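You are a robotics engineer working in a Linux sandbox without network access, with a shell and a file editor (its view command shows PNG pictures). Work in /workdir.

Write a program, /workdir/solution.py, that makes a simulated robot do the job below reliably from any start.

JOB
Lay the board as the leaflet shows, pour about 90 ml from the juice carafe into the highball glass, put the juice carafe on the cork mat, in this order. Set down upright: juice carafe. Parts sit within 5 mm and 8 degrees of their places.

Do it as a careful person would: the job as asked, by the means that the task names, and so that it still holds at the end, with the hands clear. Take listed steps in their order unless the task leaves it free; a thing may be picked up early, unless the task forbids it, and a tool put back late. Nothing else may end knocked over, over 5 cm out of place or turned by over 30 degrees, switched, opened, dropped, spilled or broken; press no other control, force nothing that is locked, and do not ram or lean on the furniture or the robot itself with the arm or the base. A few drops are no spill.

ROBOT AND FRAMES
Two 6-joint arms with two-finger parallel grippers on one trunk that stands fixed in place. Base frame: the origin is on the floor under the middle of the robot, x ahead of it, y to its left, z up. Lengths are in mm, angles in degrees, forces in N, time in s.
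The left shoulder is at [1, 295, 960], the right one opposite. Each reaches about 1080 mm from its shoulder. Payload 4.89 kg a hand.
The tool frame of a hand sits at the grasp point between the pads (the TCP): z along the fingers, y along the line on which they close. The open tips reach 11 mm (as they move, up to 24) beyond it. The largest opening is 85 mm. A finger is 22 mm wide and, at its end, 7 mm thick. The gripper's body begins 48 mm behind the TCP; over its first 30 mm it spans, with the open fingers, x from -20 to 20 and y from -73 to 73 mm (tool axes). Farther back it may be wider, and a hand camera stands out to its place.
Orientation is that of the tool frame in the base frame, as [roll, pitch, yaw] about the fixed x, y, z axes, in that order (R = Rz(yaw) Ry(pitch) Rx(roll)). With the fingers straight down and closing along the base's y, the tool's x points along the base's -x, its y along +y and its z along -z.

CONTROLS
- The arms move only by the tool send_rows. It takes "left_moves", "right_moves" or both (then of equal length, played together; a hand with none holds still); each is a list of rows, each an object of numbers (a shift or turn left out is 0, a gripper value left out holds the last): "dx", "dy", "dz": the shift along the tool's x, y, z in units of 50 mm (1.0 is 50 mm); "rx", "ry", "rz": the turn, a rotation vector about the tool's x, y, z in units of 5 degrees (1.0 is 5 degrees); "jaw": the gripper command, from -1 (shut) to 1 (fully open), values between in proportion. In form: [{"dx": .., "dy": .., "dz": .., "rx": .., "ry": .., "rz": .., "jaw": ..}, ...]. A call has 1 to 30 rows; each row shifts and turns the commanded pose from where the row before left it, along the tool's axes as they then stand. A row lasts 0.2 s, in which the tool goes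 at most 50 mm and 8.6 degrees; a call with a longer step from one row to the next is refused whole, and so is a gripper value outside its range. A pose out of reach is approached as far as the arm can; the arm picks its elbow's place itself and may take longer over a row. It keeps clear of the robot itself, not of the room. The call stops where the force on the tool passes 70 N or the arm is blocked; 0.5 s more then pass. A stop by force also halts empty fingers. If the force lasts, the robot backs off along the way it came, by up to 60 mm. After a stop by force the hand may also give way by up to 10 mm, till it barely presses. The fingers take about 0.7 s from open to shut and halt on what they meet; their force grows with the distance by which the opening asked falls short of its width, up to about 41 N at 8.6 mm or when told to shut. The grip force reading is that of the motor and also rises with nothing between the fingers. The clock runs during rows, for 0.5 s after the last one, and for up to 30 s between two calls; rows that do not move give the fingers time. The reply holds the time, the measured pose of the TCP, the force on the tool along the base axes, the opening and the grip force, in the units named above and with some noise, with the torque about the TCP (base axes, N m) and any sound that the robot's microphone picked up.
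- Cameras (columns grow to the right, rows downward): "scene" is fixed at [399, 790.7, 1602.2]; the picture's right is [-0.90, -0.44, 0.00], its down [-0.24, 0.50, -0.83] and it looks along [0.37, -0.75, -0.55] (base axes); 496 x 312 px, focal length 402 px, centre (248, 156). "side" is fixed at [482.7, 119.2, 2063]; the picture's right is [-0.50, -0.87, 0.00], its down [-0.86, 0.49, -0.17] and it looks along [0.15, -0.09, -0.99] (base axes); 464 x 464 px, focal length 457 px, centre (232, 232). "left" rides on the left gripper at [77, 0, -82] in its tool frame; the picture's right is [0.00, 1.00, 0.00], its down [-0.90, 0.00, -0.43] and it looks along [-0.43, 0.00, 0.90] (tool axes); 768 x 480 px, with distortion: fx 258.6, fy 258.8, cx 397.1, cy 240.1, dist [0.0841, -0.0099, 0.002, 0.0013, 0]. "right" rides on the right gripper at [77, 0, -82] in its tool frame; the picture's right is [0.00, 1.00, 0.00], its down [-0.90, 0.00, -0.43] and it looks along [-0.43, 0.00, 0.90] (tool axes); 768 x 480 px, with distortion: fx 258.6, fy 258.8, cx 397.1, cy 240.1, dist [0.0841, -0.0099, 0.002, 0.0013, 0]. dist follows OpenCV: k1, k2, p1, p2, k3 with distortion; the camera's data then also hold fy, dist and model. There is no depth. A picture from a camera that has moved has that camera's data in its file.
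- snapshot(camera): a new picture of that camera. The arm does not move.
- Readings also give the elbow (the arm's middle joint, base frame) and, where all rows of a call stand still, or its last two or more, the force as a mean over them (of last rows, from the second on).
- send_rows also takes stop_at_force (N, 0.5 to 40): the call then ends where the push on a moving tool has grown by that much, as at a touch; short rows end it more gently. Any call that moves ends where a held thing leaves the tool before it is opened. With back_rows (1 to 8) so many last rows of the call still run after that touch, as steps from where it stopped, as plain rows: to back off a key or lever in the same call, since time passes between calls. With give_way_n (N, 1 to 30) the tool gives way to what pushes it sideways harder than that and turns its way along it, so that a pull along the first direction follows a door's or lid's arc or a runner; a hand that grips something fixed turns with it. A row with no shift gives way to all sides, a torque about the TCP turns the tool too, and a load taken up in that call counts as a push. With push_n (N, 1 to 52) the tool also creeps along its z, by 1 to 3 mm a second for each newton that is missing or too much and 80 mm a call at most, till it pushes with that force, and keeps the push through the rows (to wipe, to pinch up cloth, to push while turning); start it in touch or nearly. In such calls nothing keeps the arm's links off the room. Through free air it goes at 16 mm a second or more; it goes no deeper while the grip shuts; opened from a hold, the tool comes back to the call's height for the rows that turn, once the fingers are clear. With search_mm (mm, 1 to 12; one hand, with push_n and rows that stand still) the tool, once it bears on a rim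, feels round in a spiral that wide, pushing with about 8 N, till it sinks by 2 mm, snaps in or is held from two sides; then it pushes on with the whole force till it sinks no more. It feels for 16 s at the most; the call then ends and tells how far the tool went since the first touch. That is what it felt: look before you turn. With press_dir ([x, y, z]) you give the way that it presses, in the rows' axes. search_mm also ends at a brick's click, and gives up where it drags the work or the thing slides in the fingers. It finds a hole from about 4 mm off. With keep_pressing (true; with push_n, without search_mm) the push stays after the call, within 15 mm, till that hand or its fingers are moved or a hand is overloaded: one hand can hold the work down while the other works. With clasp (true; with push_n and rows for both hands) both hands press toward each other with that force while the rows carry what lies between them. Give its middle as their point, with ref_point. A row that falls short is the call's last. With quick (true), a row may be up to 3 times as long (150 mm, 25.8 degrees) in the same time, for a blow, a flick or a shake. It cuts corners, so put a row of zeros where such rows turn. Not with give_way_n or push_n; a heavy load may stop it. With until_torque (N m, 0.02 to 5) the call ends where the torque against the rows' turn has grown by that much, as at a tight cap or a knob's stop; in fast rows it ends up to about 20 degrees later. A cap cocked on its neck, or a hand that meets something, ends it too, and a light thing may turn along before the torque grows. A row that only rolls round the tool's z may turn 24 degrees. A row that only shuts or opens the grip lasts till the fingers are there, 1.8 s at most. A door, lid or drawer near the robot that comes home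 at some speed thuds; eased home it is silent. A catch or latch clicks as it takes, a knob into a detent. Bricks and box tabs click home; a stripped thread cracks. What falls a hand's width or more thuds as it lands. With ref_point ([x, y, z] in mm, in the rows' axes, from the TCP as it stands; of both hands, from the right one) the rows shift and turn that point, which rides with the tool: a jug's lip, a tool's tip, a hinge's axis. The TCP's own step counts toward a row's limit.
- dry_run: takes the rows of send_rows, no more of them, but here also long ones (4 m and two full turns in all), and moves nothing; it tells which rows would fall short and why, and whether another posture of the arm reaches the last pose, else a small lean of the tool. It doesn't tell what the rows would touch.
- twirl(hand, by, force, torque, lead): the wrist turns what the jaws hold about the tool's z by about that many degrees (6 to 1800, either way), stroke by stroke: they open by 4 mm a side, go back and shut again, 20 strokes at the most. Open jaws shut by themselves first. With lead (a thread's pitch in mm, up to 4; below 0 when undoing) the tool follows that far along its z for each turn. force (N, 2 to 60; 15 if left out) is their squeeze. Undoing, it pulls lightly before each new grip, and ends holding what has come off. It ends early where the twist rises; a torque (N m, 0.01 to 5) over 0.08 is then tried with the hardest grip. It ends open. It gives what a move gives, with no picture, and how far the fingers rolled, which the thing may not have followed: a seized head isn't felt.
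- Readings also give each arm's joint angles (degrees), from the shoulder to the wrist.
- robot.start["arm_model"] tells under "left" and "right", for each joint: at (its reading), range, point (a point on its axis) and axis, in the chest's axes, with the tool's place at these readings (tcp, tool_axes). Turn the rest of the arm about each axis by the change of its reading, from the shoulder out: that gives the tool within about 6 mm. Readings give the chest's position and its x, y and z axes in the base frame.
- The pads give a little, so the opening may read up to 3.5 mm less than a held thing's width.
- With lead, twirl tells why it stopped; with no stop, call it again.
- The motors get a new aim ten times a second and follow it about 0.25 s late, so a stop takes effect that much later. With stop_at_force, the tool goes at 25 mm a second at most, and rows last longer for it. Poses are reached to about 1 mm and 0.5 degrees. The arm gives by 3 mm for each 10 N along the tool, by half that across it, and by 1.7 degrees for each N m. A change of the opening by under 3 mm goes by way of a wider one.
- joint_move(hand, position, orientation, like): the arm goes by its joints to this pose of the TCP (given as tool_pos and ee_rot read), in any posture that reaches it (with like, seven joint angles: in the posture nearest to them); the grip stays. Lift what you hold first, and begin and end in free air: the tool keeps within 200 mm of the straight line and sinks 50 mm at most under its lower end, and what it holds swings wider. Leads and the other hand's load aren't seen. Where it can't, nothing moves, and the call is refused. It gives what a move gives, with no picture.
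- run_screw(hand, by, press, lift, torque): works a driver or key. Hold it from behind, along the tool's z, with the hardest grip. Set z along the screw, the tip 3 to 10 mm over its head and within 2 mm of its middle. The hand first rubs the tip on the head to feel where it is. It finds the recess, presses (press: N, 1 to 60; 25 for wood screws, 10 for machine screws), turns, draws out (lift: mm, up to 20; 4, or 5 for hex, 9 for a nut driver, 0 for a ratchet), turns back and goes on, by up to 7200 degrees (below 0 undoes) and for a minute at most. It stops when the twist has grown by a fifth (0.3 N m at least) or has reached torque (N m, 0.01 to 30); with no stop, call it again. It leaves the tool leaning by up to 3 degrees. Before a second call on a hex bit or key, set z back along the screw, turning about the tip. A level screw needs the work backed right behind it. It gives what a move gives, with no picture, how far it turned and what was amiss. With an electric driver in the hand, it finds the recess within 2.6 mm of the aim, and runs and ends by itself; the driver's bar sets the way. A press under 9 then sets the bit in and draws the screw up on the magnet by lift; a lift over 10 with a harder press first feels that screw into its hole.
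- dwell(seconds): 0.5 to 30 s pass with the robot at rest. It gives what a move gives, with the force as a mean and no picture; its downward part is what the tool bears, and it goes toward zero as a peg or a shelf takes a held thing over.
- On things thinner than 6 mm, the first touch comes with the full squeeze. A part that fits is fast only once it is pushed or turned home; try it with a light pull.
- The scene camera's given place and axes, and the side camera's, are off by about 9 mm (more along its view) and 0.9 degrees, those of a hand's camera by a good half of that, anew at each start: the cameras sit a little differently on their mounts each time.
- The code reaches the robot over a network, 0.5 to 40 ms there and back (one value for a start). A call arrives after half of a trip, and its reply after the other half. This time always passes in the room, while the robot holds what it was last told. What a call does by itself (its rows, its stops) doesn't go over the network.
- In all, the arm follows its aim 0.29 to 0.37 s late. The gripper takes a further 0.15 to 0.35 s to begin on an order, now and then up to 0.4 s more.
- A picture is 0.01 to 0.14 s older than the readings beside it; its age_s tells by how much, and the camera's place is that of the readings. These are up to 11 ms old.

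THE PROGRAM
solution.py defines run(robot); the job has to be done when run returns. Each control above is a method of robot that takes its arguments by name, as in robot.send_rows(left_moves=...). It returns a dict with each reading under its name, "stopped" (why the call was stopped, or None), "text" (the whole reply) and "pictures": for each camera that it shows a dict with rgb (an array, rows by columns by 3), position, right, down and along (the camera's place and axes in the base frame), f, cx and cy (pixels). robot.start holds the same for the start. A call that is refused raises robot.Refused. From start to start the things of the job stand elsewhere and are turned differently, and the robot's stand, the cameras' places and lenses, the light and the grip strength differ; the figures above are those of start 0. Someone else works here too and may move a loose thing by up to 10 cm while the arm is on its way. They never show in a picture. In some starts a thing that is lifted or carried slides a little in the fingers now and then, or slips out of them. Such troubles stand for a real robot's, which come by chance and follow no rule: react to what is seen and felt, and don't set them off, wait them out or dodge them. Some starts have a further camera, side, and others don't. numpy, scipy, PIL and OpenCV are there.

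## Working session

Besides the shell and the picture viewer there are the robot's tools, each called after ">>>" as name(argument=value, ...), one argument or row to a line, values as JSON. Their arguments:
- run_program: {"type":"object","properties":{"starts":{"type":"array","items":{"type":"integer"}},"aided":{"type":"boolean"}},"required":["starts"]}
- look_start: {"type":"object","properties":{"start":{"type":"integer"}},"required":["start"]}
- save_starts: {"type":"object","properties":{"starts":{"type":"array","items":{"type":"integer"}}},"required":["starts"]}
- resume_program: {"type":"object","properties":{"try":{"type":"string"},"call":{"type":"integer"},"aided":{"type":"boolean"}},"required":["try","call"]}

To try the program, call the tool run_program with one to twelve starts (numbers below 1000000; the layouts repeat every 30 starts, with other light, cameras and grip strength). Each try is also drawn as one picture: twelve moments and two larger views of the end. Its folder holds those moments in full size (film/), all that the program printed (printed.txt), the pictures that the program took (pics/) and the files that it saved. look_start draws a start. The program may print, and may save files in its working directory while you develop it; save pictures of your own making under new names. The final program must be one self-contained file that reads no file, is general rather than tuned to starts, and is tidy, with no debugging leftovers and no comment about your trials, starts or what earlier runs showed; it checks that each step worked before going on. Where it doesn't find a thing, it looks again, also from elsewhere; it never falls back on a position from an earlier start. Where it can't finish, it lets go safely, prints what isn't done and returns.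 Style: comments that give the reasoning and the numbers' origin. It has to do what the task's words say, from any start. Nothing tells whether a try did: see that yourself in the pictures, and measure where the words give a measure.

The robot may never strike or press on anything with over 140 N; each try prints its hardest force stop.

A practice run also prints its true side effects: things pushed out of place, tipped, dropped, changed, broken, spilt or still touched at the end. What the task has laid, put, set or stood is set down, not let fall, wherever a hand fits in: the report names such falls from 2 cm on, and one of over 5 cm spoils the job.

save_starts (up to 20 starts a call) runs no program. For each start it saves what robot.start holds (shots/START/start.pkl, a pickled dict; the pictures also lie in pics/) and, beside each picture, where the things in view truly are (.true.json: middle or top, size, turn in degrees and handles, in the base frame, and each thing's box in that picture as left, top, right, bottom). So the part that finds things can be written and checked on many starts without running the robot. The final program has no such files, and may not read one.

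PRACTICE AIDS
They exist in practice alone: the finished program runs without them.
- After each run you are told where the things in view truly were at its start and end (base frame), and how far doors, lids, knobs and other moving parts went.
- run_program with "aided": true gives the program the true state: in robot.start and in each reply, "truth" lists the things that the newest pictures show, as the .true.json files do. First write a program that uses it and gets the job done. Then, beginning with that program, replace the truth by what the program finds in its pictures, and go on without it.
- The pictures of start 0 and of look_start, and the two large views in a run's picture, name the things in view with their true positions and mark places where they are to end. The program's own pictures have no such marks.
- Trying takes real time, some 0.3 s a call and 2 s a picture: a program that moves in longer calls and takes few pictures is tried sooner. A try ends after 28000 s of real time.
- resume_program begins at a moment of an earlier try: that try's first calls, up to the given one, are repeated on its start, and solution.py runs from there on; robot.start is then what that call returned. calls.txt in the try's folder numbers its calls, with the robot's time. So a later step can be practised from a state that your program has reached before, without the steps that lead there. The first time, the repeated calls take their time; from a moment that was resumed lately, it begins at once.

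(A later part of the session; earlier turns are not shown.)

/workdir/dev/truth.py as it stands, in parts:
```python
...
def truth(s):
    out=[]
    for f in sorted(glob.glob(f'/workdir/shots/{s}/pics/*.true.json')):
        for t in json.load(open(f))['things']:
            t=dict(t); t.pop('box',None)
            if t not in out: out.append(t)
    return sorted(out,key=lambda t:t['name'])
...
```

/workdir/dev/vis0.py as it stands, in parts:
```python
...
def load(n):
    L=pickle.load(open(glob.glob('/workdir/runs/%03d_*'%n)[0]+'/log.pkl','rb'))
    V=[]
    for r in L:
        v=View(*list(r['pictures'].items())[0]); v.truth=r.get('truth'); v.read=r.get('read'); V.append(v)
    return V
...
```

```bash
cd /workdir; ls; ls dev dev/parts runs; cat dev/parts/1_geometry.py
```

```text
dev
pics
runs
shots
solution.py
start0
v
dev:
base0.py
e1.py
leaf.py
m6.pkl
mont.py
parts
showlog.py
truth.py
vis0.py

dev/parts:
1_geometry.py

runs:
003_start0
004_start16
005_start0
006_start2
007_start23
008_start18
009_start18
010_start18
"""Lay the serving board as the leaflet shows, pour 90 ml of juice, put the carafe on the mat.

The leaflet's steps: the highball glass into the larger recess, four ice cubes into the glass,
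the orange wedge onto the rim (pointing at the board's nearer end), the almond ramekin into the
smaller recess, the straw into the groove.

The hand cameras are calibrated on the veins of the marble, and every thing is found by fitting
its known shape to their pictures. Each grip is chosen among many for reach and clearance, the
thing and its place are looked at again just before they are touched, and each step is checked.
Lengths are in mm, angles in degrees, forces in N; a pose is a 4 x 4 matrix in the base frame.
"""
from functools import cached_property, lru_cache
from itertools import combinations, product

import cv2
import numpy as np
from scipy.optimize import least_squares, minimize
from scipy.spatial.transform import Rotation

HANDS = ("left", "right")
UP = np.array([0.0, 0.0, 1.0])

# The furniture and the things, as measured in calibrated close-ups and by touch.
COUNTER = 945.0                  # height of the counter's top
BOARD = (240.0, 130.0, 22.0)
SEAT = 15.0                      # floors of the recesses and the groove, over the counter
GLASS_SEAT, GLASS_SEAT_R = (-50.0, 16.0), 31.4      # in the board's frame
RAMEKIN_SEAT, RAMEKIN_SEAT_R = (62.0, 16.0), 27.8
GROOVE, GROOVE_SIZE = (0.0, -46.0), (187.0, 12.0)
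MAT = (100.0, 100.0, 5.0)
PAN, PAN_FLOOR = (150.0, 150.0, 26.0), 4.0
REST = (120.0, 28.0, 21.0)
STRAW_LENGTH, STRAW_R, STRAW_ON_REST = 180.0, 4.0, 20.0
CUBE = 28.0
WEDGE = (58.0, 23.0, 31.0)       # along its straight edge, across the peel, edge to peel
WEDGE_LYING = 69.0               # its roll when it lies on a cut face
NOTCH = 17.5                     # how deep a rim goes into the wedge
SPOUT = 36.0                     # the carafe's lip, from its axis
LEAFLET, LEAFLET_LEAN = (420.0, 323.0), 35.0
ROUND = {                        # outer radius and height of what is round
    "glass": (29.5, 145.0), "carafe": (29.0, 145.0), "ramekin": (26.0, 34.0),
    "cup": (27.0, 40.0), "tumbler": (44.5, 115.0),
}


class Failed(Exception):
    """A step did not work; the message says what was seen or felt."""


# ---------------------------------------------------------------- poses

def shift(x=0.0, y=0.0, z=0.0):
    pose = np.eye(4)
    pose[:3, 3] = x, y, z
    return pose


def spin(vector):
    """The turn about a rotation vector."""
    pose = np.eye(4)
    pose[:3, :3] = cv2.Rodrigues(np.radians(np.asarray(vector, float)))[0]
    return pose


def turn(axis, angle):
    return spin(angle * np.eye(3)["xyz".index(axis)])


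def placed(x, y, z, yaw=0.0):
    return shift(x, y, z) @ turn("z", yaw)


def raised(pose, height):
    return shift(z=height) @ pose


def apply(pose, points):
    return np.asarray(points, float) @ pose[:3, :3].T + pose[:3, 3]


def between(a, b):
    """Pose b in the frame of pose a."""
    return np.linalg.inv(a) @ b


def turn_of(pose):
    return Rotation.from_matrix(pose[:3, :3]).as_rotvec(degrees=True)


def yaw_of(pose):
    return np.degrees(np.arctan2(pose[1, 0], pose[0, 0]))


def wrapped(angle, period=360.0):
    return (angle + period / 2) % period - period / 2


def length(vectors):
    return np.linalg.norm(vectors, axis=-1)


def apart(a, b):
    """Level distance between two poses."""
    return length(a[:2, 3] - b[:2, 3])


def sin(angle):
    return np.sin(np.radians(angle))


def cos(angle):
    return np.cos(np.radians(angle))


DOWN = np.diag([-1.0, 1.0, -1.0, 1.0])      # fingers down, closing along y, camera toward -x


def leaning(lean, yaw):
    """The tool turned by yaw, its fingers then swung toward the level vector lean."""
    return spin([lean[1], -lean[0], 0.0]) @ turn("z", yaw) @ DOWN


def lean_and_yaw(pose):
    level = pose[:2, 2]
    lean = level / max(length(level), 1e-9) * np.degrees(np.arctan2(length(level), -pose[2, 2]))
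    return lean, yaw_of(spin([-lean[1], lean[0], 0.0]) @ pose @ DOWN)


# ---------------------------------------------------------------- the robot's shape

# From robot.start["arm_model"], turned back to all joints at zero.
UPPER_ARM, FOREARM, WRIST_SIDE, WRIST_LINK, TOOL_LENGTH = 425.0, 392.0, 134.0, 100.0, 242.0
# The joints' ranges, cut where the arm nears a stretched elbow or a straight wrist.
JOINT_LOW = np.array([-120.0, -50.0, 7.0, -60.0, 18.0, -171.0])
JOINT_HIGH = np.array([120.0, 100.0, 152.0, 200.0, 162.0, 171.0])
WIDE_OPEN = 85.0
PAD_HALF = 11.0


def solve_arm(base, poses):
    """Joint angles (elbow up) for tool poses, and balls (x, y, z, radius) that cover the links.

    A pose beyond reach comes out with the elbow at 0, which is out of range."""
    side = np.sign(base[1])
    wrist = poses[:, :3, 3] - TOOL_LENGTH * poses[:, :3, 2] - base
    out = np.sqrt(np.maximum(wrist[:, 0] ** 2 + wrist[:, 1] ** 2 - WRIST_SIDE ** 2, 1.0))
    heading = np.arctan2(wrist[:, 1], wrist[:, 0]) + np.arctan2(side * WRIST_SIDE, out)
    ahead = np.stack([np.cos(heading), np.sin(heading), 0 * out], 1)
    left = np.cross(UP, ahead)
    in_plane = np.stack([ahead, left, UP + 0 * left], 1) @ poses[:, :3, :3]
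    x, z = in_plane[:, :, 0].T, in_plane[:, :, 2].T
    bend = np.arccos(np.clip(-side * z[1], -1, 1))
    pitch = np.arctan2(-z[0], -z[2])
    c, s = np.cos(pitch), np.sin(pitch)
    roll = np.arctan2(np.cos(bend) * (s * x[0] + c * x[2]) - side * np.sin(bend) * x[1],
                      s * x[2] - c * x[0])
    far, high = out - WRIST_LINK * c, wrist[:, 2] + WRIST_LINK * s
    elbow = np.arccos(np.clip((far ** 2 + high ** 2 - UPPER_ARM ** 2 - FOREARM ** 2)
                              / (2 * UPPER_ARM * FOREARM), -1, 1))
    shoulder = np.arctan2(far, high) - np.arctan2(FOREARM * np.sin(elbow),
                                                  UPPER_ARM + FOREARM * np.cos(elbow))
    joints = np.degrees(np.stack([-side * heading, shoulder, elbow,
                                  shoulder + elbow - pitch, bend, roll], 1))

    def point(forward, inward, up):
        return base + forward[:, None] * ahead - side * inward * left + up[:, None] * UP

    ef, eh = UPPER_ARM * np.sin(shoulder), UPPER_ARM * np.cos(shoulder)
    balls = [(point(k * ef, 138, k * eh), 62) for k in (0.6, 0.8, 1.0)]
    balls += [(point(ef + k * (far - ef), 7, eh + k * (high - eh)), 62 if k < 0.3 else 46)
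              for k in np.linspace(0, 1, 9)]
    balls += [(point(far, inward, high), 48) for inward in (-15, 50, 95, WRIST_SIDE)]
    balls += [(point(far + k * c, WRIST_SIDE, high - k * s), 48) for k in (-20, 50)]
    return joints, np.stack([np.c_[p, np.full(len(p), r)] for p, r in balls], 1)


def in_range(joints):
    return np.all((joints > JOINT_LOW) & (joints < JOINT_HIGH), -1)


def tip_reach(opening):
    """How far the fingertips stand beyond the TCP: they swing on links 57 mm long."""
    return np.sqrt(57.15 ** 2 - (opening / 2 - 5.5) ** 2) - 32.55


@lru_cache(maxsize=None)
def hand_balls(opening):
    """Balls (x, y, z, radius) in the tool frame: bare points on the fingers, coarser behind."""
    tip, pad = tip_reach(opening), opening / 2
    finger = [(x, pad + y, tip - z, 0) for x, y, z in
              product((-PAD_HALF, -4, 4, PAD_HALF), (0, 7.5), (0,))]
    finger += [(x, pad + y, tip - z, 0) for x, y, z in
               product((-PAD_HALF, PAD_HALF), (0, 7.5), (9, 18, 27, 36))]
    finger += [(x, pad + 14, tip - z, 0) for x, z in product((-7, 0, 7), (5, 15, 25, 35))]
    for x in (-8, 8):
        finger.append((x, pad + 12, tip - 48, 11))
        finger += [(x, pad + 21 + k * (40 - 0.85 * pad - 5), tip - 52 - k * (tip + 24), 13)
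                   for k in (0, 0.33, 0.67, 1)]
    finger += [(0, 20, -68, 20), (0, 35, -90, 22)]
    body = [(0, 0, -68, 20), (82, 0, -96, 23), (55, 0, -112, 12), (-36, 0, -98, 25)]
    body += [(0, 0, -z, 43) for z in (120, 150, 180, 210, 240, 265)]
    return np.vstack([finger, np.array(finger) * [1, -1, 1, 1], body])


def carried(poses, balls):
    """Balls given in the tool frame, at each of the poses."""
    centres = balls[:, :3] @ poses[:, :3, :3].transpose(0, 2, 1) + poses[:, None, :3, 3]
    return np.concatenate([centres, np.broadcast_to(balls[:, 3:], centres.shape[:2] + (1,))], 2)
```

```bash
cd /workdir; cat dev/vis0.py; cat dev/base0.py; cat dev/truth.py; cat dev/mont.py; cat solution.py
```

```text
import numpy as np, cv2, pickle, glob, time
from scipy.spatial.transform import Rotation as Rot
from scipy.optimize import least_squares
from mont import mont
np.set_printoptions(suppress=True,precision=2,linewidth=180)
MOUNT={k:np.zeros(6) for k in('left','right','scene','side')}
class View:
    def __init__(s,name,pic):
        s.name=name; s.rgb=pic['rgb']; s.p0=np.array(pic['position']); s.R0=Rot.from_matrix(np.array([pic['right'],pic['down'],pic['along']]).T).as_matrix()
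        s.K=np.array([[pic['f'],0,pic['cx']-.5],[0,pic.get('fy',pic['f']),pic['cy']-.5],[0,0,1]]); s.dist=np.array(pic.get('dist',np.zeros(5)),float)
    def pose(s,m=None):
        m=MOUNT[s.name] if m is None else m
        return s.p0+s.R0@m[:3], s.R0@Rot.from_rotvec(m[3:6],degrees=True).as_matrix()
    def project(s,P):
        p,R=s.pose(); c=(P-p)@R; z=np.maximum(c[...,2],1); x=c[...,0]/z;y=c[...,1]/z
        k1,k2,p1,p2,_=s.dist;r=np.minimum(x*x+y*y,4);g=1+k1*r+k2*r*r
        return np.stack([s.K[0,0]*(x*g+2*p1*x*y+p2*(r+2*x*x))+s.K[0,2],s.K[1,1]*(y*g+p1*(r+2*y*y)+2*p2*x*y)+s.K[1,2]],-1).astype('f4')
    def rays(s,uv):
        n=cv2.undistortPointsIter(np.asarray(uv,'f8').reshape(-1,1,2),s.K,s.dist,None,None,(3,30,1e-6))[:,0]
        return np.c_[n,np.ones(len(n))]
    def onplane(s,uv,z):
        p,R=s.pose(); d=s.rays(uv)@R.T; return p+d*((z-p[2])/d[:,2:])
    def warp(s,im,P,interp=cv2.INTER_LINEAR): return cv2.remap(im,s.project(P),None,interp)
def load(n):
    L=pickle.load(open(glob.glob('/workdir/runs/%03d_*'%n)[0]+'/log.pkl','rb'))
    V=[]
    for r in L:
        v=View(*list(r['pictures'].items())[0]); v.truth=r.get('truth'); v.read=r.get('read'); V.append(v)
    return V
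def grid(x0,x1,y0,y1,z,st=1.):
    y,x=np.meshgrid(np.arange(y0,y1,st),np.arange(x0,x1,st)); return np.stack([x,y,0*x+z],-1)
def veins(v,G):
    im=v.rgb.astype('f4')+4; g=im.mean(2); top=np.percentile(g,75)
    ch=cv2.GaussianBlur(np.log(im[...,0]/im[...,1]),(0,0),1.5); c0=np.median(ch[g>0.8*top])
    ok=(g>0.5*top)&(np.abs(ch-c0)<0.15)&(v.rgb.max(2)<245)
    ok=cv2.erode(ok.astype('u1'),np.ones((7,7),'u1'),borderValue=0)
    a=v.warp(np.log(g),G); m=v.warp(ok,G,0).astype('f4')
    p,_=v.pose(); d=np.linalg.norm(G-p,axis=-1); m*=(d*d/(p[2]-G[0,0,2])<900)
    bl=lambda s:cv2.GaussianBlur(a*m,(0,0),s)/(cv2.GaussianBlur(m,(0,0),s)+1e-4)
    b=(bl(1.5)-bl(4))*m
    b=b-cv2.GaussianBlur(b,(0,0),5)
    return np.tanh(b/0.01)*m,m
def calibrate(V,box,z=945.,verbose=True,freez=True):
    for reach in (20,5,3):
        G=grid(*box,z); T=[veins(v,G) for v in V]; M=[]; h=24
        for i in range(len(V)):
            for j in range(i):
                both=cv2.blur(T[i][1]*T[j][1],(2*h+1,2*h+1))
                for r in range(h+reach,G.shape[0]-h-reach,32):
                    for c in range(h+reach,G.shape[1]-h-reach,32):
                        if both[r,c]<0.97: continue
                        n=cv2.matchTemplate(T[j][0][r-h-reach:r+h+reach+1,c-h-reach:c+h+reach+1],T[i][0][r-h:r+h+1,c-h:c+h+1],cv2.TM_CCOEFF_NORMED)
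                        a,b=np.unravel_index(n.argmax(),n.shape)
                        if n[a,b]<0.55 or min(a,b)==0 or max(a,b)==2*reach: continue
                        w=n[a-1:a+2,b-1:b+2].astype(float); g=np.array([w[2,1]-w[0,1],w[1,2]-w[1,0]])/2
                        x=(w[2,2]+w[0,0]-w[0,2]-w[2,0])/4
                        H=-np.array([[w[2,1]+w[0,1]-2*w[1,1],x],[x,w[1,2]+w[1,0]-2*w[1,1]]])
                        if np.linalg.eigvalsh(H)[0]<0.01: continue
                        d=np.array([a,b])-reach+np.linalg.solve(H,g)
                        M.append((i,j,V[i].project(G[r,c]),V[j].project(G[r,c]+[*d,0]),np.linalg.cholesky(H/(1.1-n[a,b])/.3).T))
        I=np.array([m[0] for m in M]);J=np.array([m[1] for m in M]);A=V[0].rays([m[2] for m in M]);B=V[0].rays([m[3] for m in M]);W=np.array([m[4] for m in M])
        def res(x):
            P=[v.pose(x[:6] if v.name=='left' else x[6:12]) for v in V]; p=np.array([a for a,_ in P]);R=np.array([a for _,a in P])
            zz=x[12] if freez else 945
            def hit(I,A):
                d=np.einsum('nij,nj->ni',R[I],A); return p[I,:2]+d[:,:2]*((zz-p[I,2])/d[:,2])[:,None]
            return np.r_[np.einsum('nij,nj->ni',W,hit(I,A)-hit(J,B)).ravel(),x[:12]/np.tile([4,4,4,.5,.5,.5],2)*.1]
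        s=least_squares(res,np.r_[MOUNT['left'],MOUNT['right'],z],loss='soft_l1',f_scale=.5)
        s=least_squares(res,s.x,loss='cauchy',f_scale=.3)
        MOUNT['left'],MOUNT['right'],z=s.x[:6],s.x[6:12],s.x[12]
        if verbose: print(len(M),s.x,'mad',np.median(np.abs(s.fun)).round(3))
    if verbose: print('sd',np.sqrt(np.diag(np.linalg.pinv(s.jac.T@s.jac)))*np.median(np.abs(s.fun))*1.5)
    return T
import numpy as np, time, pickle, cv2
from scipy.spatial.transform import Rotation as Rot
def pose(r,h): return np.array(r[h+'_tool_pos'],float), Rot.from_euler('xyz',r[h+'_ee_rot'],degrees=True).as_matrix()
class Bot:
    def __init__(s,robot):
        s.robot=robot; s.r=robot.start; s.log=[]; s.cmd={h:pose(s.r,h) for h in('left','right')}
    def rows(s,p0,R0,p1,R1,step=45,ang=8,jaw=None):
        rv=Rot.from_matrix(R0.T@R1).as_rotvec()
        n=max(1,int(np.ceil(max(np.linalg.norm(p1-p0)/step,np.degrees(np.linalg.norm(rv))/ang))))
        out=[];R=R0
        for i in range(n):
            d=R.T@(p1-p0)/n/50; w=np.degrees(rv)/n/5
            row=dict(dx=d[0],dy=d[1],dz=d[2],rx=w[0],ry=w[1],rz=w[2])
            if jaw is not None: row['jaw']=jaw
            out.append({k:float(v) for k,v in row.items()}); R=R@Rot.from_rotvec(rv/n).as_matrix()
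        return out
    def go(s,h,p,R=None,step=45,ang=8,jaw=None,**kw):
        p0,R0=s.cmd[h]; p=np.array(p,float); R=R0 if R is None else R
        rows=s.rows(p0,R0,p,R,step,ang,jaw)
        for i in range(0,len(rows),30):
            t=time.time(); s.r=s.robot.send_rows(**{h+'_moves':rows[i:i+30]},**kw)
            if s.r['stopped']: break
        p1,R1=pose(s.r,h); s.cmd[h]=(p1,R1) if s.r['stopped'] or np.linalg.norm(p1-p)>8 else (p,R)
        print('go',h,p.round(1),'err',(p1-p).round(1),np.degrees(Rot.from_matrix(R.T@R1).as_rotvec()).round(2),s.r['stopped'] or '','w',s.r[h+'_width'],'F',s.r[h+'_ft_force'],s.extra())
    def snap(s,c):
        t=time.time(); r=s.robot.snapshot(camera=c); s.log.append(r); print('snap',len(s.log)-1,c); r['read']=s.r; return r
    def extra(s):
        return {k:v for k,v in s.r.items() if not any(w in k for w in ('tool_pos','ee_rot','ft_force','torque','width','gripper_force','joint','elbow','chest','time','text','truth','pictures','stopped','mean force'))} or ''
    def still(s,h,n=1,w=None,**kw):
        row=dict(dx=0) if w is None else dict(jaw=w/42.5-1)
        s.r=r=s.robot.send_rows(**{h+'_moves':[row]*n},**kw)
        print('  still',h,w,'err',(pose(r,h)[0]-s.cmd[h][0]).round(1),'w',r[h+'_width'],'g',r[h+'_gripper_force'],'F',r.get(h+'_mean force',r[h+'_ft_force']),r['stopped'] or '',s.extra())
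    def true(s,name,show=True):
        o=[t for t in s.r['truth'] if name in t['name']]
        if show: print('  TRUE',name,[(t.get('centre',t.get('top')),t['yaw'],t.get('tilt')) for t in o])
        return o
    def save(s,name='log.pkl'): pickle.dump(s.log,open(name,'wb'))
def down(az=0,tilt=0):
    """tool pointing down, leaning by tilt toward azimuth az; camera on the side opposite az"""
    return Rot.from_euler('z',az,degrees=True).as_matrix()@Rot.from_euler('y',-tilt,degrees=True).as_matrix()@np.diag([-1.,1,-1])
def cam_at(target,az,pitch,dist,flip=False):
    """camera axis leaning by pitch from straight down toward azimuth az"""
    R=down(az,pitch-25.47) if not flip else down(az,pitch+25.47)@np.diag([-1.,-1,1])
    a=R@np.array([-0.43,0,0.9028]); c=np.array(target,float)-a*dist
    return c-R@np.array([77,0,-82.]),R
def ik(h,p,R,flip=False):
    s=1 if h=='left' else -1
    W=np.asarray(p,float)-242*R[:,2]-np.array([60,420*s,960.])
    r2=W[0]**2+W[1]**2-134**2
    if r2<=0: return None
    u=np.sqrt(r2); a=np.arctan2(W[1],W[0])-np.arctan2(-s*134,u)
    L=Rot.from_euler('z',-a).as_matrix()@R; z=L[:,2]
    q6=np.arccos(np.clip(-s*z[1],-1,1))*(-1 if flip else 1); sg=np.sign(q6)
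    ph=np.arctan2(-z[0]*sg,-z[2]*sg)
    x=(Rot.from_euler('y',ph)*Rot.from_euler('x',s*q6)).as_matrix().T@L[:,0]
    q7=np.arctan2(x[2],-x[0])
    X=u-100*np.cos(ph); Z=W[2]+100*np.sin(ph)
    c=(X*X+Z*Z-425**2-392**2)/(2*425*392)
    if abs(c)>1: return None
    q4=np.arccos(c); q2=np.arctan2(X,Z)-np.arctan2(392*np.sin(q4),425+392*c)
    return np.degrees([-s*a,q2,0,q4,q2+q4-ph,q6,q7])

def rz(a): return Rot.from_euler('z',a,degrees=True).as_matrix()
def rx(a): return Rot.from_euler('x',a,degrees=True).as_matrix()
def ry(a): return Rot.from_euler('y',a,degrees=True).as_matrix()
def tip(w): return 11+np.sqrt(57.15**2-(w/2-5.5)**2)-43.55
Z=np.array([0,0,1.])
import json,glob,sys
def truth(s):
    out=[]
    for f in sorted(glob.glob(f'/workdir/shots/{s}/pics/*.true.json')):
        for t in json.load(open(f))['things']:
            t=dict(t); t.pop('box',None)
            if t not in out: out.append(t)
    return sorted(out,key=lambda t:t['name'])
if __name__=='__main__':
    for s in map(int,sys.argv[1:]):
        print('==',s)
        for t in truth(s):
            print('  ',t['name'],t.get('centre',t.get('top')),t['size'],t['yaw'],t.get('tilt'),t.get('foot_top_z'),{k:v for k,v in t.items() if k not in('name','centre','top','size','yaw','tilt','foot_top_z')} or '')
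import cv2,numpy as np,sys
def mont(ims,out,cols=2,scale=1.0,label=None):
    ims=[cv2.imread(i) if isinstance(i,str) else i for i in ims]
    ims=[cv2.cvtColor(i,cv2.COLOR_GRAY2BGR) if i.ndim==2 else i for i in ims]
    if scale!=1: ims=[cv2.resize(i,None,fx=scale,fy=scale,interpolation=cv2.INTER_AREA if scale<1 else cv2.INTER_CUBIC) for i in ims]
    H=max(i.shape[0] for i in ims);W=max(i.shape[1] for i in ims);rows=-(-len(ims)//cols)
    M=np.zeros((rows*H,cols*W,3),np.uint8)
    for k,i in enumerate(ims):
        y,x=k//cols*H,k%cols*W; M[y:y+i.shape[0],x:x+i.shape[1]]=i
        if label: cv2.putText(M,str(label[k]),(x+3,y+13),0,0.45,(0,255,0),1)
    cv2.imwrite(out,M)
if __name__=='__main__':
    mont(sys.argv[4:],sys.argv[1],int(sys.argv[2]),float(sys.argv[3]),[a.split('/')[-1][:-4] for a in sys.argv[4:]])
import numpy as np, time, pickle, cv2
from scipy.spatial.transform import Rotation as Rot
def pose(r,h): return np.array(r[h+'_tool_pos'],float), Rot.from_euler('xyz',r[h+'_ee_rot'],degrees=True).as_matrix()
class Bot:
    def __init__(s,robot):
        s.robot=robot; s.r=robot.start; s.log=[]; s.cmd={h:pose(s.r,h) for h in('left','right')}
    def rows(s,p0,R0,p1,R1,step=45,ang=8,jaw=None):
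        rv=Rot.from_matrix(R0.T@R1).as_rotvec()
        n=max(1,int(np.ceil(max(np.linalg.norm(p1-p0)/step,np.degrees(np.linalg.norm(rv))/ang))))
        out=[];R=R0
        for i in range(n):
            d=R.T@(p1-p0)/n/50; w=np.degrees(rv)/n/5
            row=dict(dx=d[0],dy=d[1],dz=d[2],rx=w[0],ry=w[1],rz=w[2])
            if jaw is not None: row['jaw']=jaw
            out.append({k:float(v) for k,v in row.items()}); R=R@Rot.from_rotvec(rv/n).as_matrix()
        return out
    def go(s,h,p,R=None,step=45,ang=8,jaw=None,**kw):
        p0,R0=s.cmd[h]; p=np.array(p,float); R=R0 if R is None else R
        rows=s.rows(p0,R0,p,R,step,ang,jaw)
        for i in range(0,len(rows),30):
            t=time.time(); s.r=s.robot.send_rows(**{h+'_moves':rows[i:i+30]},**kw)
            if s.r['stopped']: break
        p1,R1=pose(s.r,h); s.cmd[h]=(p1,R1) if s.r['stopped'] or np.linalg.norm(p1-p)>8 else (p,R)
        print('go',h,p.round(1),'err',(p1-p).round(1),np.degrees(Rot.from_matrix(R.T@R1).as_rotvec()).round(2),s.r['stopped'] or '','w',s.r[h+'_width'],'F',s.r[h+'_ft_force'],s.extra())
    def snap(s,c):
        t=time.time(); r=s.robot.snapshot(camera=c); s.log.append(r); print('snap',len(s.log)-1,c); r['read']=s.r; return r
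    def extra(s):
        return {k:v for k,v in s.r.items() if not any(w in k for w in ('tool_pos','ee_rot','ft_force','torque','width','gripper_force','joint','elbow','chest','time','text','truth','pictures','stopped','mean force'))} or ''
    def still(s,h,n=1,w=None,**kw):
        row=dict(dx=0) if w is None else dict(jaw=w/42.5-1)
        s.r=r=s.robot.send_rows(**{h+'_moves':[row]*n},**kw)
        print('  still',h,w,'err',(pose(r,h)[0]-s.cmd[h][0]).round(1),'w',r[h+'_width'],'g',r[h+'_gripper_force'],'F',r.get(h+'_mean force',r[h+'_ft_force']),r['stopped'] or '',s.extra())
    def true(s,name,show=True):
        o=[t for t in s.r['truth'] if name in t['name']]
        if show: print('  TRUE',name,[(t.get('centre',t.get('top')),t['yaw'],t.get('tilt')) for t in o])
        return o
    def save(s,name='log.pkl'): pickle.dump(s.log,open(name,'wb'))
def down(az=0,tilt=0):
    """tool pointing down, leaning by tilt toward azimuth az; camera on the side opposite az"""
    return Rot.from_euler('z',az,degrees=True).as_matrix()@Rot.from_euler('y',-tilt,degrees=True).as_matrix()@np.diag([-1.,1,-1])
def cam_at(target,az,pitch,dist,flip=False):
    """camera axis leaning by pitch from straight down toward azimuth az"""
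    R=down(az,pitch-25.47) if not flip else down(az,pitch+25.47)@np.diag([-1.,-1,1])
    a=R@np.array([-0.43,0,0.9028]); c=np.array(target,float)-a*dist
    return c-R@np.array([77,0,-82.]),R
def ik(h,p,R,flip=False):
    s=1 if h=='left' else -1
    W=np.asarray(p,float)-242*R[:,2]-np.array([60,420*s,960.])
    r2=W[0]**2+W[1]**2-134**2
    if r2<=0: return None
    u=np.sqrt(r2); a=np.arctan2(W[1],W[0])-np.arctan2(-s*134,u)
    L=Rot.from_euler('z',-a).as_matrix()@R; z=L[:,2]
    q6=np.arccos(np.clip(-s*z[1],-1,1))*(-1 if flip else 1); sg=np.sign(q6)
    ph=np.arctan2(-z[0]*sg,-z[2]*sg)
    x=(Rot.from_euler('y',ph)*Rot.from_euler('x',s*q6)).as_matrix().T@L[:,0]
    q7=np.arctan2(x[2],-x[0])
    X=u-100*np.cos(ph); Z=W[2]+100*np.sin(ph)
    c=(X*X+Z*Z-425**2-392**2)/(2*425*392)
    if abs(c)>1: return None
    q4=np.arccos(c); q2=np.arctan2(X,Z)-np.arctan2(392*np.sin(q4),425+392*c)
    return np.degrees([-s*a,q2,0,q4,q2+q4-ph,q6,q7])

def rz(a): return Rot.from_euler('z',a,degrees=True).as_matrix()
def rx(a): return Rot.from_euler('x',a,degrees=True).as_matrix()
def ry(a): return Rot.from_euler('y',a,degrees=True).as_matrix()
def tip(w): return 11+np.sqrt(57.15**2-(w/2-5.5)**2)-43.55
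Z=np.array([0,0,1.])
def run(robot):
    b=Bot(robot)
    def at(c,z): return np.r_[c[:2],z]
    def weigh(s=3):
        r=b.r=robot.dwell(seconds=s); print('   W',r['time'],r['right_mean force'],b.extra())
    h='right'; c=np.array([600,-332.]); R=down(35,45); p=at(c,1090-26)
    b.go('left',*cam_at([734,30,1060],-112,72,250)); b.snap('left')
    b.go(h,p-R[:,2]*40+Z*40,R); weigh(); b.snap(h); b.go(h,p,step=15); b.still(h,1,0); b.go(h,p+Z*15,step=10); weigh(6); weigh(6); b.snap(h); b.true('carafe')
    O=rz(91); lip=at(c,1090)+O@[36,0,0]; gp=O.T@(p-lip); gR=O.T@R
    def P(t,dz=0):
        Q=rz(91)@ry(t); L=np.array([734,39-19,1105+14+dz]); return L+Q@gp,Q@gR
    b.go(h,p+Z*80,step=15); b.go(h,P(0,70)[0]-[0,60,0],step=20)
    b.go(h,*P(35,45),ang=3,step=10); b.snap('left')
    for t in np.arange(48,80,2.):
        print(t,ik(h,*P(t)).round()); b.go(h,*P(t,max(0,56-t)*1.2),ang=1); b.snap('left'); weigh(2); weigh(3); b.true('carafe')
        if t==48: w0=b.r['right_mean force'][2]
        if b.r['right_mean force'][2]-w0>0.85: break
    b.snap(h)
    b.go(h,*P(50,10),ang=3); b.go(h,*P(35,45),ang=3); b.go(h,P(0,70)[0]-[0,60,0],P(0)[1],ang=3,step=10); weigh(6); weigh(6); b.snap(h); b.snap('left'); b.true('cube'); b.true('wedge')
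    b.save()
```

View /workdir/start0/pics/000_scene.png

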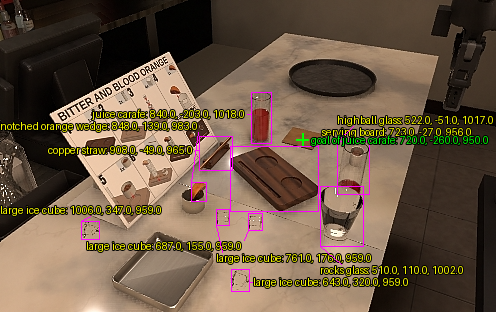

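```bash
cd /workdir; python3 dev/truth.py 0 16; python3 - <<'E'
import pickle,numpy as np
np.set_printoptions(suppress=True,precision=2,linewidth=180)
import sys; sys.path.insert(0,'dev')
from truth import truth
for s in range(30):
    d=pickle.load(open(f'shots/{s}/start.pkl','rb'))
    T=truth(s)
    b=[t for t in T if 'board' in t['name']][0]
    P=np.array([t.get('centre',t.get('top'))[:2] for t in T if 'tray' not in t['name']])
    print(s,list(d['pictures']),np.round(d['pictures']['scene']['position']),np.round(b.get('centre',b.get('top'))[:2]),P.min(0).round(),P.max(0).round(), np.round(d['left_tool_pos']))
E
```

```text
== 0
   almond ramekin [540.0, -216.0, 962.0] [52.0, 52.0, 34.0] -157.0 0 [945.0, 979.0] 
   copper straw [908.0, -49.0, 965.0] [180.0, 8.0, 8.0] -89.0 0 [961.0, 969.0] 
   cork mat [720.0, -260.0, 950.0] [100.0, 100.0] -90.0 None None 
   highball glass [522.0, -51.0, 1017.0] [59.0, 59.0, 145.0] 94.0 0 [945.0, 1090.0] 
   juice carafe [840.0, -203.0, 1018.0] [58.0, 58.0, 145.0] 65.0 0 [945.0, 1090.0] 
   large ice cube [687.0, 155.0, 959.0] [28.0, 28.0, 28.0] -164.0 0 [945.0, 973.0] 
   large ice cube [1006.0, 347.0, 959.0] [28.0, 28.0, 28.0] 108.0 0 [945.0, 973.0] 
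   large ice cube [643.0, 320.0, 959.0] [28.0, 28.0, 28.0] 91.0 0 [945.0, 973.0] 
   large ice cube [761.0, 176.0, 959.0] [28.0, 28.0, 28.0] 111.0 0 [945.0, 973.0] 
   notched orange wedge [848.0, 139.0, 983.0] [58.0, 23.0, 31.0] -93.0 0 [968.0, 999.0] 
   rocks glass [510.0, 110.0, 1002.0] [89.0, 89.0, 115.0] -79.0 0 [945.0, 1060.0] 
   serving board [723.0, -27.0, 956.0] [240.0, 130.0, 22.0] 149.0 0 [945.0, 967.0] 
== 16
   almond ramekin [659.0, 222.0, 962.0] [52.0, 52.0, 34.0] -86.0 0 [945.0, 979.0] 
   copper straw [718.0, 624.0, 965.0] [180.0, 8.0, 8.0] -53.0 0 [961.0, 969.0] 
   cork mat [764.0, 325.0, 950.0] [100.0, 100.0] -45.0 None None 
   highball glass [514.0, 271.0, 1017.0] [59.0, 59.0, 145.0] 141.0 0 [945.0, 1090.0] 
   juice carafe [521.0, 396.0, 1018.0] [58.0, 58.0, 145.0] 175.0 0 [945.0, 1090.0] 
   large ice cube [436.0, 353.0, 959.0] [28.0, 28.0, 28.0] -107.0 0 [945.0, 973.0] 
   large ice cube [581.0, 778.0, 959.0] [28.0, 28.0, 28.0] -87.0 0 [945.0, 973.0] 
   large ice cube [400.0, 584.0, 959.0] [28.0, 28.0, 28.0] 78.0 0 [945.0, 973.0] 
   large ice cube [240.0, 678.0, 959.0] [28.0, 28.0, 28.0] -3.0 0 [945.0, 973.0] 
   notched orange wedge [516.0, 724.0, 983.0] [58.0, 23.0, 31.0] -23.0 0 [968.0, 999.0] 
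   rocks glass [354.0, 438.0, 1002.0] [89.0, 89.0, 115.0] -34.0 0 [945.0, 1060.0] 
   serving board [610.0, 519.0, 956.0] [240.0, 130.0, 22.0] -49.0 0 [945.0, 967.0] 
0 ['scene', 'right', 'left', 'side'] [ 399.  791. 1602.] [723. -27.] [ 510. -260.] [1006.  347.] [ 367.  126. 1342.]
1 ['scene', 'right', 'left', 'side'] [ 294.  634. 1666.] [713.  92.] [ 510. -398.] [982. 357.] [ 343.  181. 1362.]
2 ['scene', 'right', 'left', 'side'] [  198. -1089.  1943.] [663. -40.] [ 510. -517.] [970. 259.] [ 373.  108. 1342.]
3 ['scene', 'right', 'left', 'side'] [ 342.  457. 1842.] [714.   6.] [ 510. -392.] [967. 401.] [ 363.  137. 1342.]
4 ['scene', 'right', 'left', 'side'] [ 331.  587. 1663.] [727.  25.] [ 475. -260.] [890. 313.] [ 345.  177. 1342.]
5 ['scene', 'right', 'left', 'side'] [ 473. -478. 1825.] [770. -12.] [ 509. -260.] [917. 298.] [ 347.  174. 1342.]
6 ['scene', 'right', 'left', 'side'] [ 357. -504. 1862.] [735. -76.] [ 477. -310.] [984. 274.] [ 353.  161. 1342.]
7 ['scene', 'right', 'left', 'side'] [ 389. -852. 1718.] [ 772. -196.] [ 498. -516.] [882.  94.] [ 376.   97. 1342.]
8 ['scene', 'right', 'left', 'side'] [ 386.  663. 1564.] [686. -32.] [ 457. -260.] [915. 259.] [ 368.  124. 1370.]
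9 ['scene', 'right', 'left', 'side'] [ 351.  709. 2080.] [ 723. -136.] [ 510. -360.] [894. 303.] [ 362.  138. 1342.]
10 ['scene', 'right', 'left', 'side'] [ 407.  747. 1611.] [734. -45.] [ 510. -308.] [882. 405.] [ 359.  148. 1388.]
11 ['scene', 'right', 'left', 'side'] [ 311.  567. 1670.] [752.   2.] [ 452. -260.] [896. 281.] [ 362.  139. 1392.]
12 ['scene', 'right', 'left', 'side'] [ 455. -546. 1893.] [704. -60.] [ 487. -360.] [938. 268.] [ 356.  154. 1389.]
13 ['scene', 'right', 'left', 'side'] [ 486. -365. 1891.] [723. 106.] [ 469. -160.] [914. 488.] [ 346.  174. 1373.]
14 ['scene', 'right', 'left', 'side'] [ 450. -598. 1887.] [ 765. -103.] [ 489. -436.] [933. 284.] [ 362.  140. 1393.]
15 ['scene', 'right', 'left', 'side'] [ 355. -735. 1639.] [ 723. -119.] [ 510. -360.] [946. 245.] [ 364.  135. 1364.]
16 ['scene', 'right', 'left', 'side'] [ 628. -328. 1968.] [610. 519.] [240. 222.] [764. 778.] [ 329.  341. 1365.]
17 ['scene', 'right', 'left', 'side'] [ 382.  385. 1818.] [770.  -6.] [ 510. -260.] [899. 213.] [ 355.  156. 1342.]
18 ['scene', 'right', 'left', 'side'] [ 220. -617. 2160.] [719. -12.] [ 510. -390.] [909. 376.] [ 354.  158. 1342.]
19 ['scene', 'right', 'left', 'side'] [ 314.  622. 1725.] [732.  58.] [ 510. -260.] [893. 385.] [ 341.  185. 1342.]
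20 ['scene', 'right', 'left', 'side'] [ 450. -514. 1923.] [722.  35.] [ 487. -307.] [910. 304.] [ 347.  174. 1395.]
21 ['scene', 'right', 'left', 'side'] [ 300. -691. 2150.] [718. -23.] [ 510. -361.] [1033.  306.] [ 357.  152. 1342.]
22 ['scene', 'right', 'left', 'side'] [ 223. -862. 1637.] [ 751. -262.] [ 510. -480.] [897.  23.] [ 388.    6. 1342.]
23 ['scene', 'right', 'left', 'side'] [ 459. -712. 1650.] [730.   4.] [ 510. -278.] [908. 360.] [ 355.  156. 1396.]
24 ['scene', 'right', 'left', 'side'] [ 463. -508. 1848.] [703.  94.] [ 472. -285.] [851. 372.] [ 350.  168. 1372.]
25 ['scene', 'right', 'left', 'side'] [ 381. -736. 1657.] [752. -79.] [ 510. -360.] [886. 227.] [ 369.  121. 1342.]
26 ['scene', 'right', 'left', 'side'] [ 260. 1095. 1750.] [773. 125.] [ 481. -180.] [917. 380.] [ 334.  198. 1342.]
27 ['scene', 'right', 'left', 'side'] [ 184. -775. 2141.] [ 715. -200.] [ 467. -512.] [906. 247.] [ 383.   65. 1342.]
28 ['scene', 'right', 'left', 'side'] [ 451.  559. 1786.] [674. -44.] [ 510. -295.] [911. 254.] [ 366.  129. 1390.]
29 ['scene', 'right', 'left', 'side'] [ 421. -466. 1824.] [724. -27.] [ 510. -294.] [884. 373.] [ 372.  111. 1342.]
```

```bash
cd /workdir; cat dev/showlog.py; python3 dev/showlog.py 6 '[0,1,2,3,4,5]' '(0,0,768,480)' 2 1.0; python3 - <<'E'
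import pickle,glob,numpy as np
np.set_printoptions(suppress=True,precision=2,linewidth=180)
L=pickle.load(open('runs/006_start2/log.pkl','rb'))
for i,r in enumerate(L):
    k,p=list(r['pictures'].items())[0]
    print(i,k,np.round(p['position']),np.round(p['along'],2))
print({k:(v if k!='rgb' else v.shape) for k,v in p.items()})
print(r.keys())
E
```

```text
import pickle,sys,glob; sys.path.insert(0,'/workdir/dev')
from mont import mont
run=glob.glob('/workdir/runs/%03d_*'%int(sys.argv[1]))[0]
L=pickle.load(open(run+'/log.pkl','rb'))
idx=eval(sys.argv[2]); crop=eval(sys.argv[3]) if len(sys.argv)>3 else None
I=[list(L[i]['pictures'].values())[0]['rgb'][:,:,::-1] for i in idx]
if crop: I=[i[crop[1]:crop[3],crop[0]:crop[2]] if i.shape[1]==768 else i[:crop[3]-crop[1],:crop[2]-crop[0]] for i in I]
mont(I,'/workdir/v/a.png',int(sys.argv[4]) if len(sys.argv)>4 else 2,float(sys.argv[5]) if len(sys.argv)>5 else 1,list(idx))
0 left [ 373.  249. 1333.] [ 0.43  0.   -0.9 ]
1 left [ 373.  249. 1333.] [ 0.43  0.   -0.9 ]
2 left [ 373.  249. 1333.] [ 0.43  0.   -0.9 ]
3 left [ 373.  249. 1333.] [ 0.43  0.   -0.9 ]
4 left [ 373.  249. 1333.] [ 0.43  0.   -0.9 ]
5 left [ 554.  198. 1259.] [ 0.43  0.   -0.9 ]
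6 left [ 622.  200. 1213.] [ 0.64 -0.   -0.77]
7 left [ 798.  240. 1170.] [ 0.21 -0.36 -0.91]
8 left [ 759.  121. 1074.] [ 0.54 -0.2  -0.82]
9 left [ 852.  164. 1078.] [-0.08 -0.49 -0.87]
10 left [ 802.   26. 1080.] [ 0.25  0.44 -0.87]
11 left [ 884.   66. 1092.] [-0.3   0.17 -0.94]
12 left [ 689.  204. 1114.] [ 0.42  0.01 -0.91]
13 left [ 582.   67. 1249.] [ 0.37 -0.21 -0.91]
14 right [ 480. -352. 1307.] [ 0.42  0.01 -0.91]
15 right [ 560. -296. 1242.] [ 0.42 -0.   -0.91]
16 right [ 636. -367. 1243.] [ 0.    0.42 -0.91]
17 right [ 417. -297. 1139.] [ 0.91  0.   -0.42]
18 right [ 450. -516. 1262.] [ 0.42  0.   -0.91]
19 right [ 336. -516. 1171.] [ 0.82 -0.   -0.57]
20 right [ 671. -292. 1188.] [ 0.49  0.29 -0.82]
21 right [ 563.  -97. 1197.] [ 0.37  0.21 -0.91]
22 right [ 481. -178. 1410.] [-0.01  1.   -0.09]
23 right [ 481. -178. 1410.] [-0.01  1.   -0.09]
24 right [ 481. -178. 1410.] [-0.01  1.   -0.09]
{'position': array([ 481.3, -178. , 1410. ]), 'right': array([-1.  , -0.01,  0.  ]), 'down': array([0.  , 0.09, 1.  ]), 'along': array([-0.01,  1.  , -0.09]), 'f': 258.6, 'cx': 397.1, 'cy': 240.1, 'fy': 258.8, 'dist': array([ 0.08, -0.01,  0.  ,  0.  ,  0.  ]), 'model': 'radial', 'age_s': 0.036, 'rgb': (480, 768, 3)}
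dict_keys(['stopped', 'text', 'taken', 'truth', 'pictures'])
```

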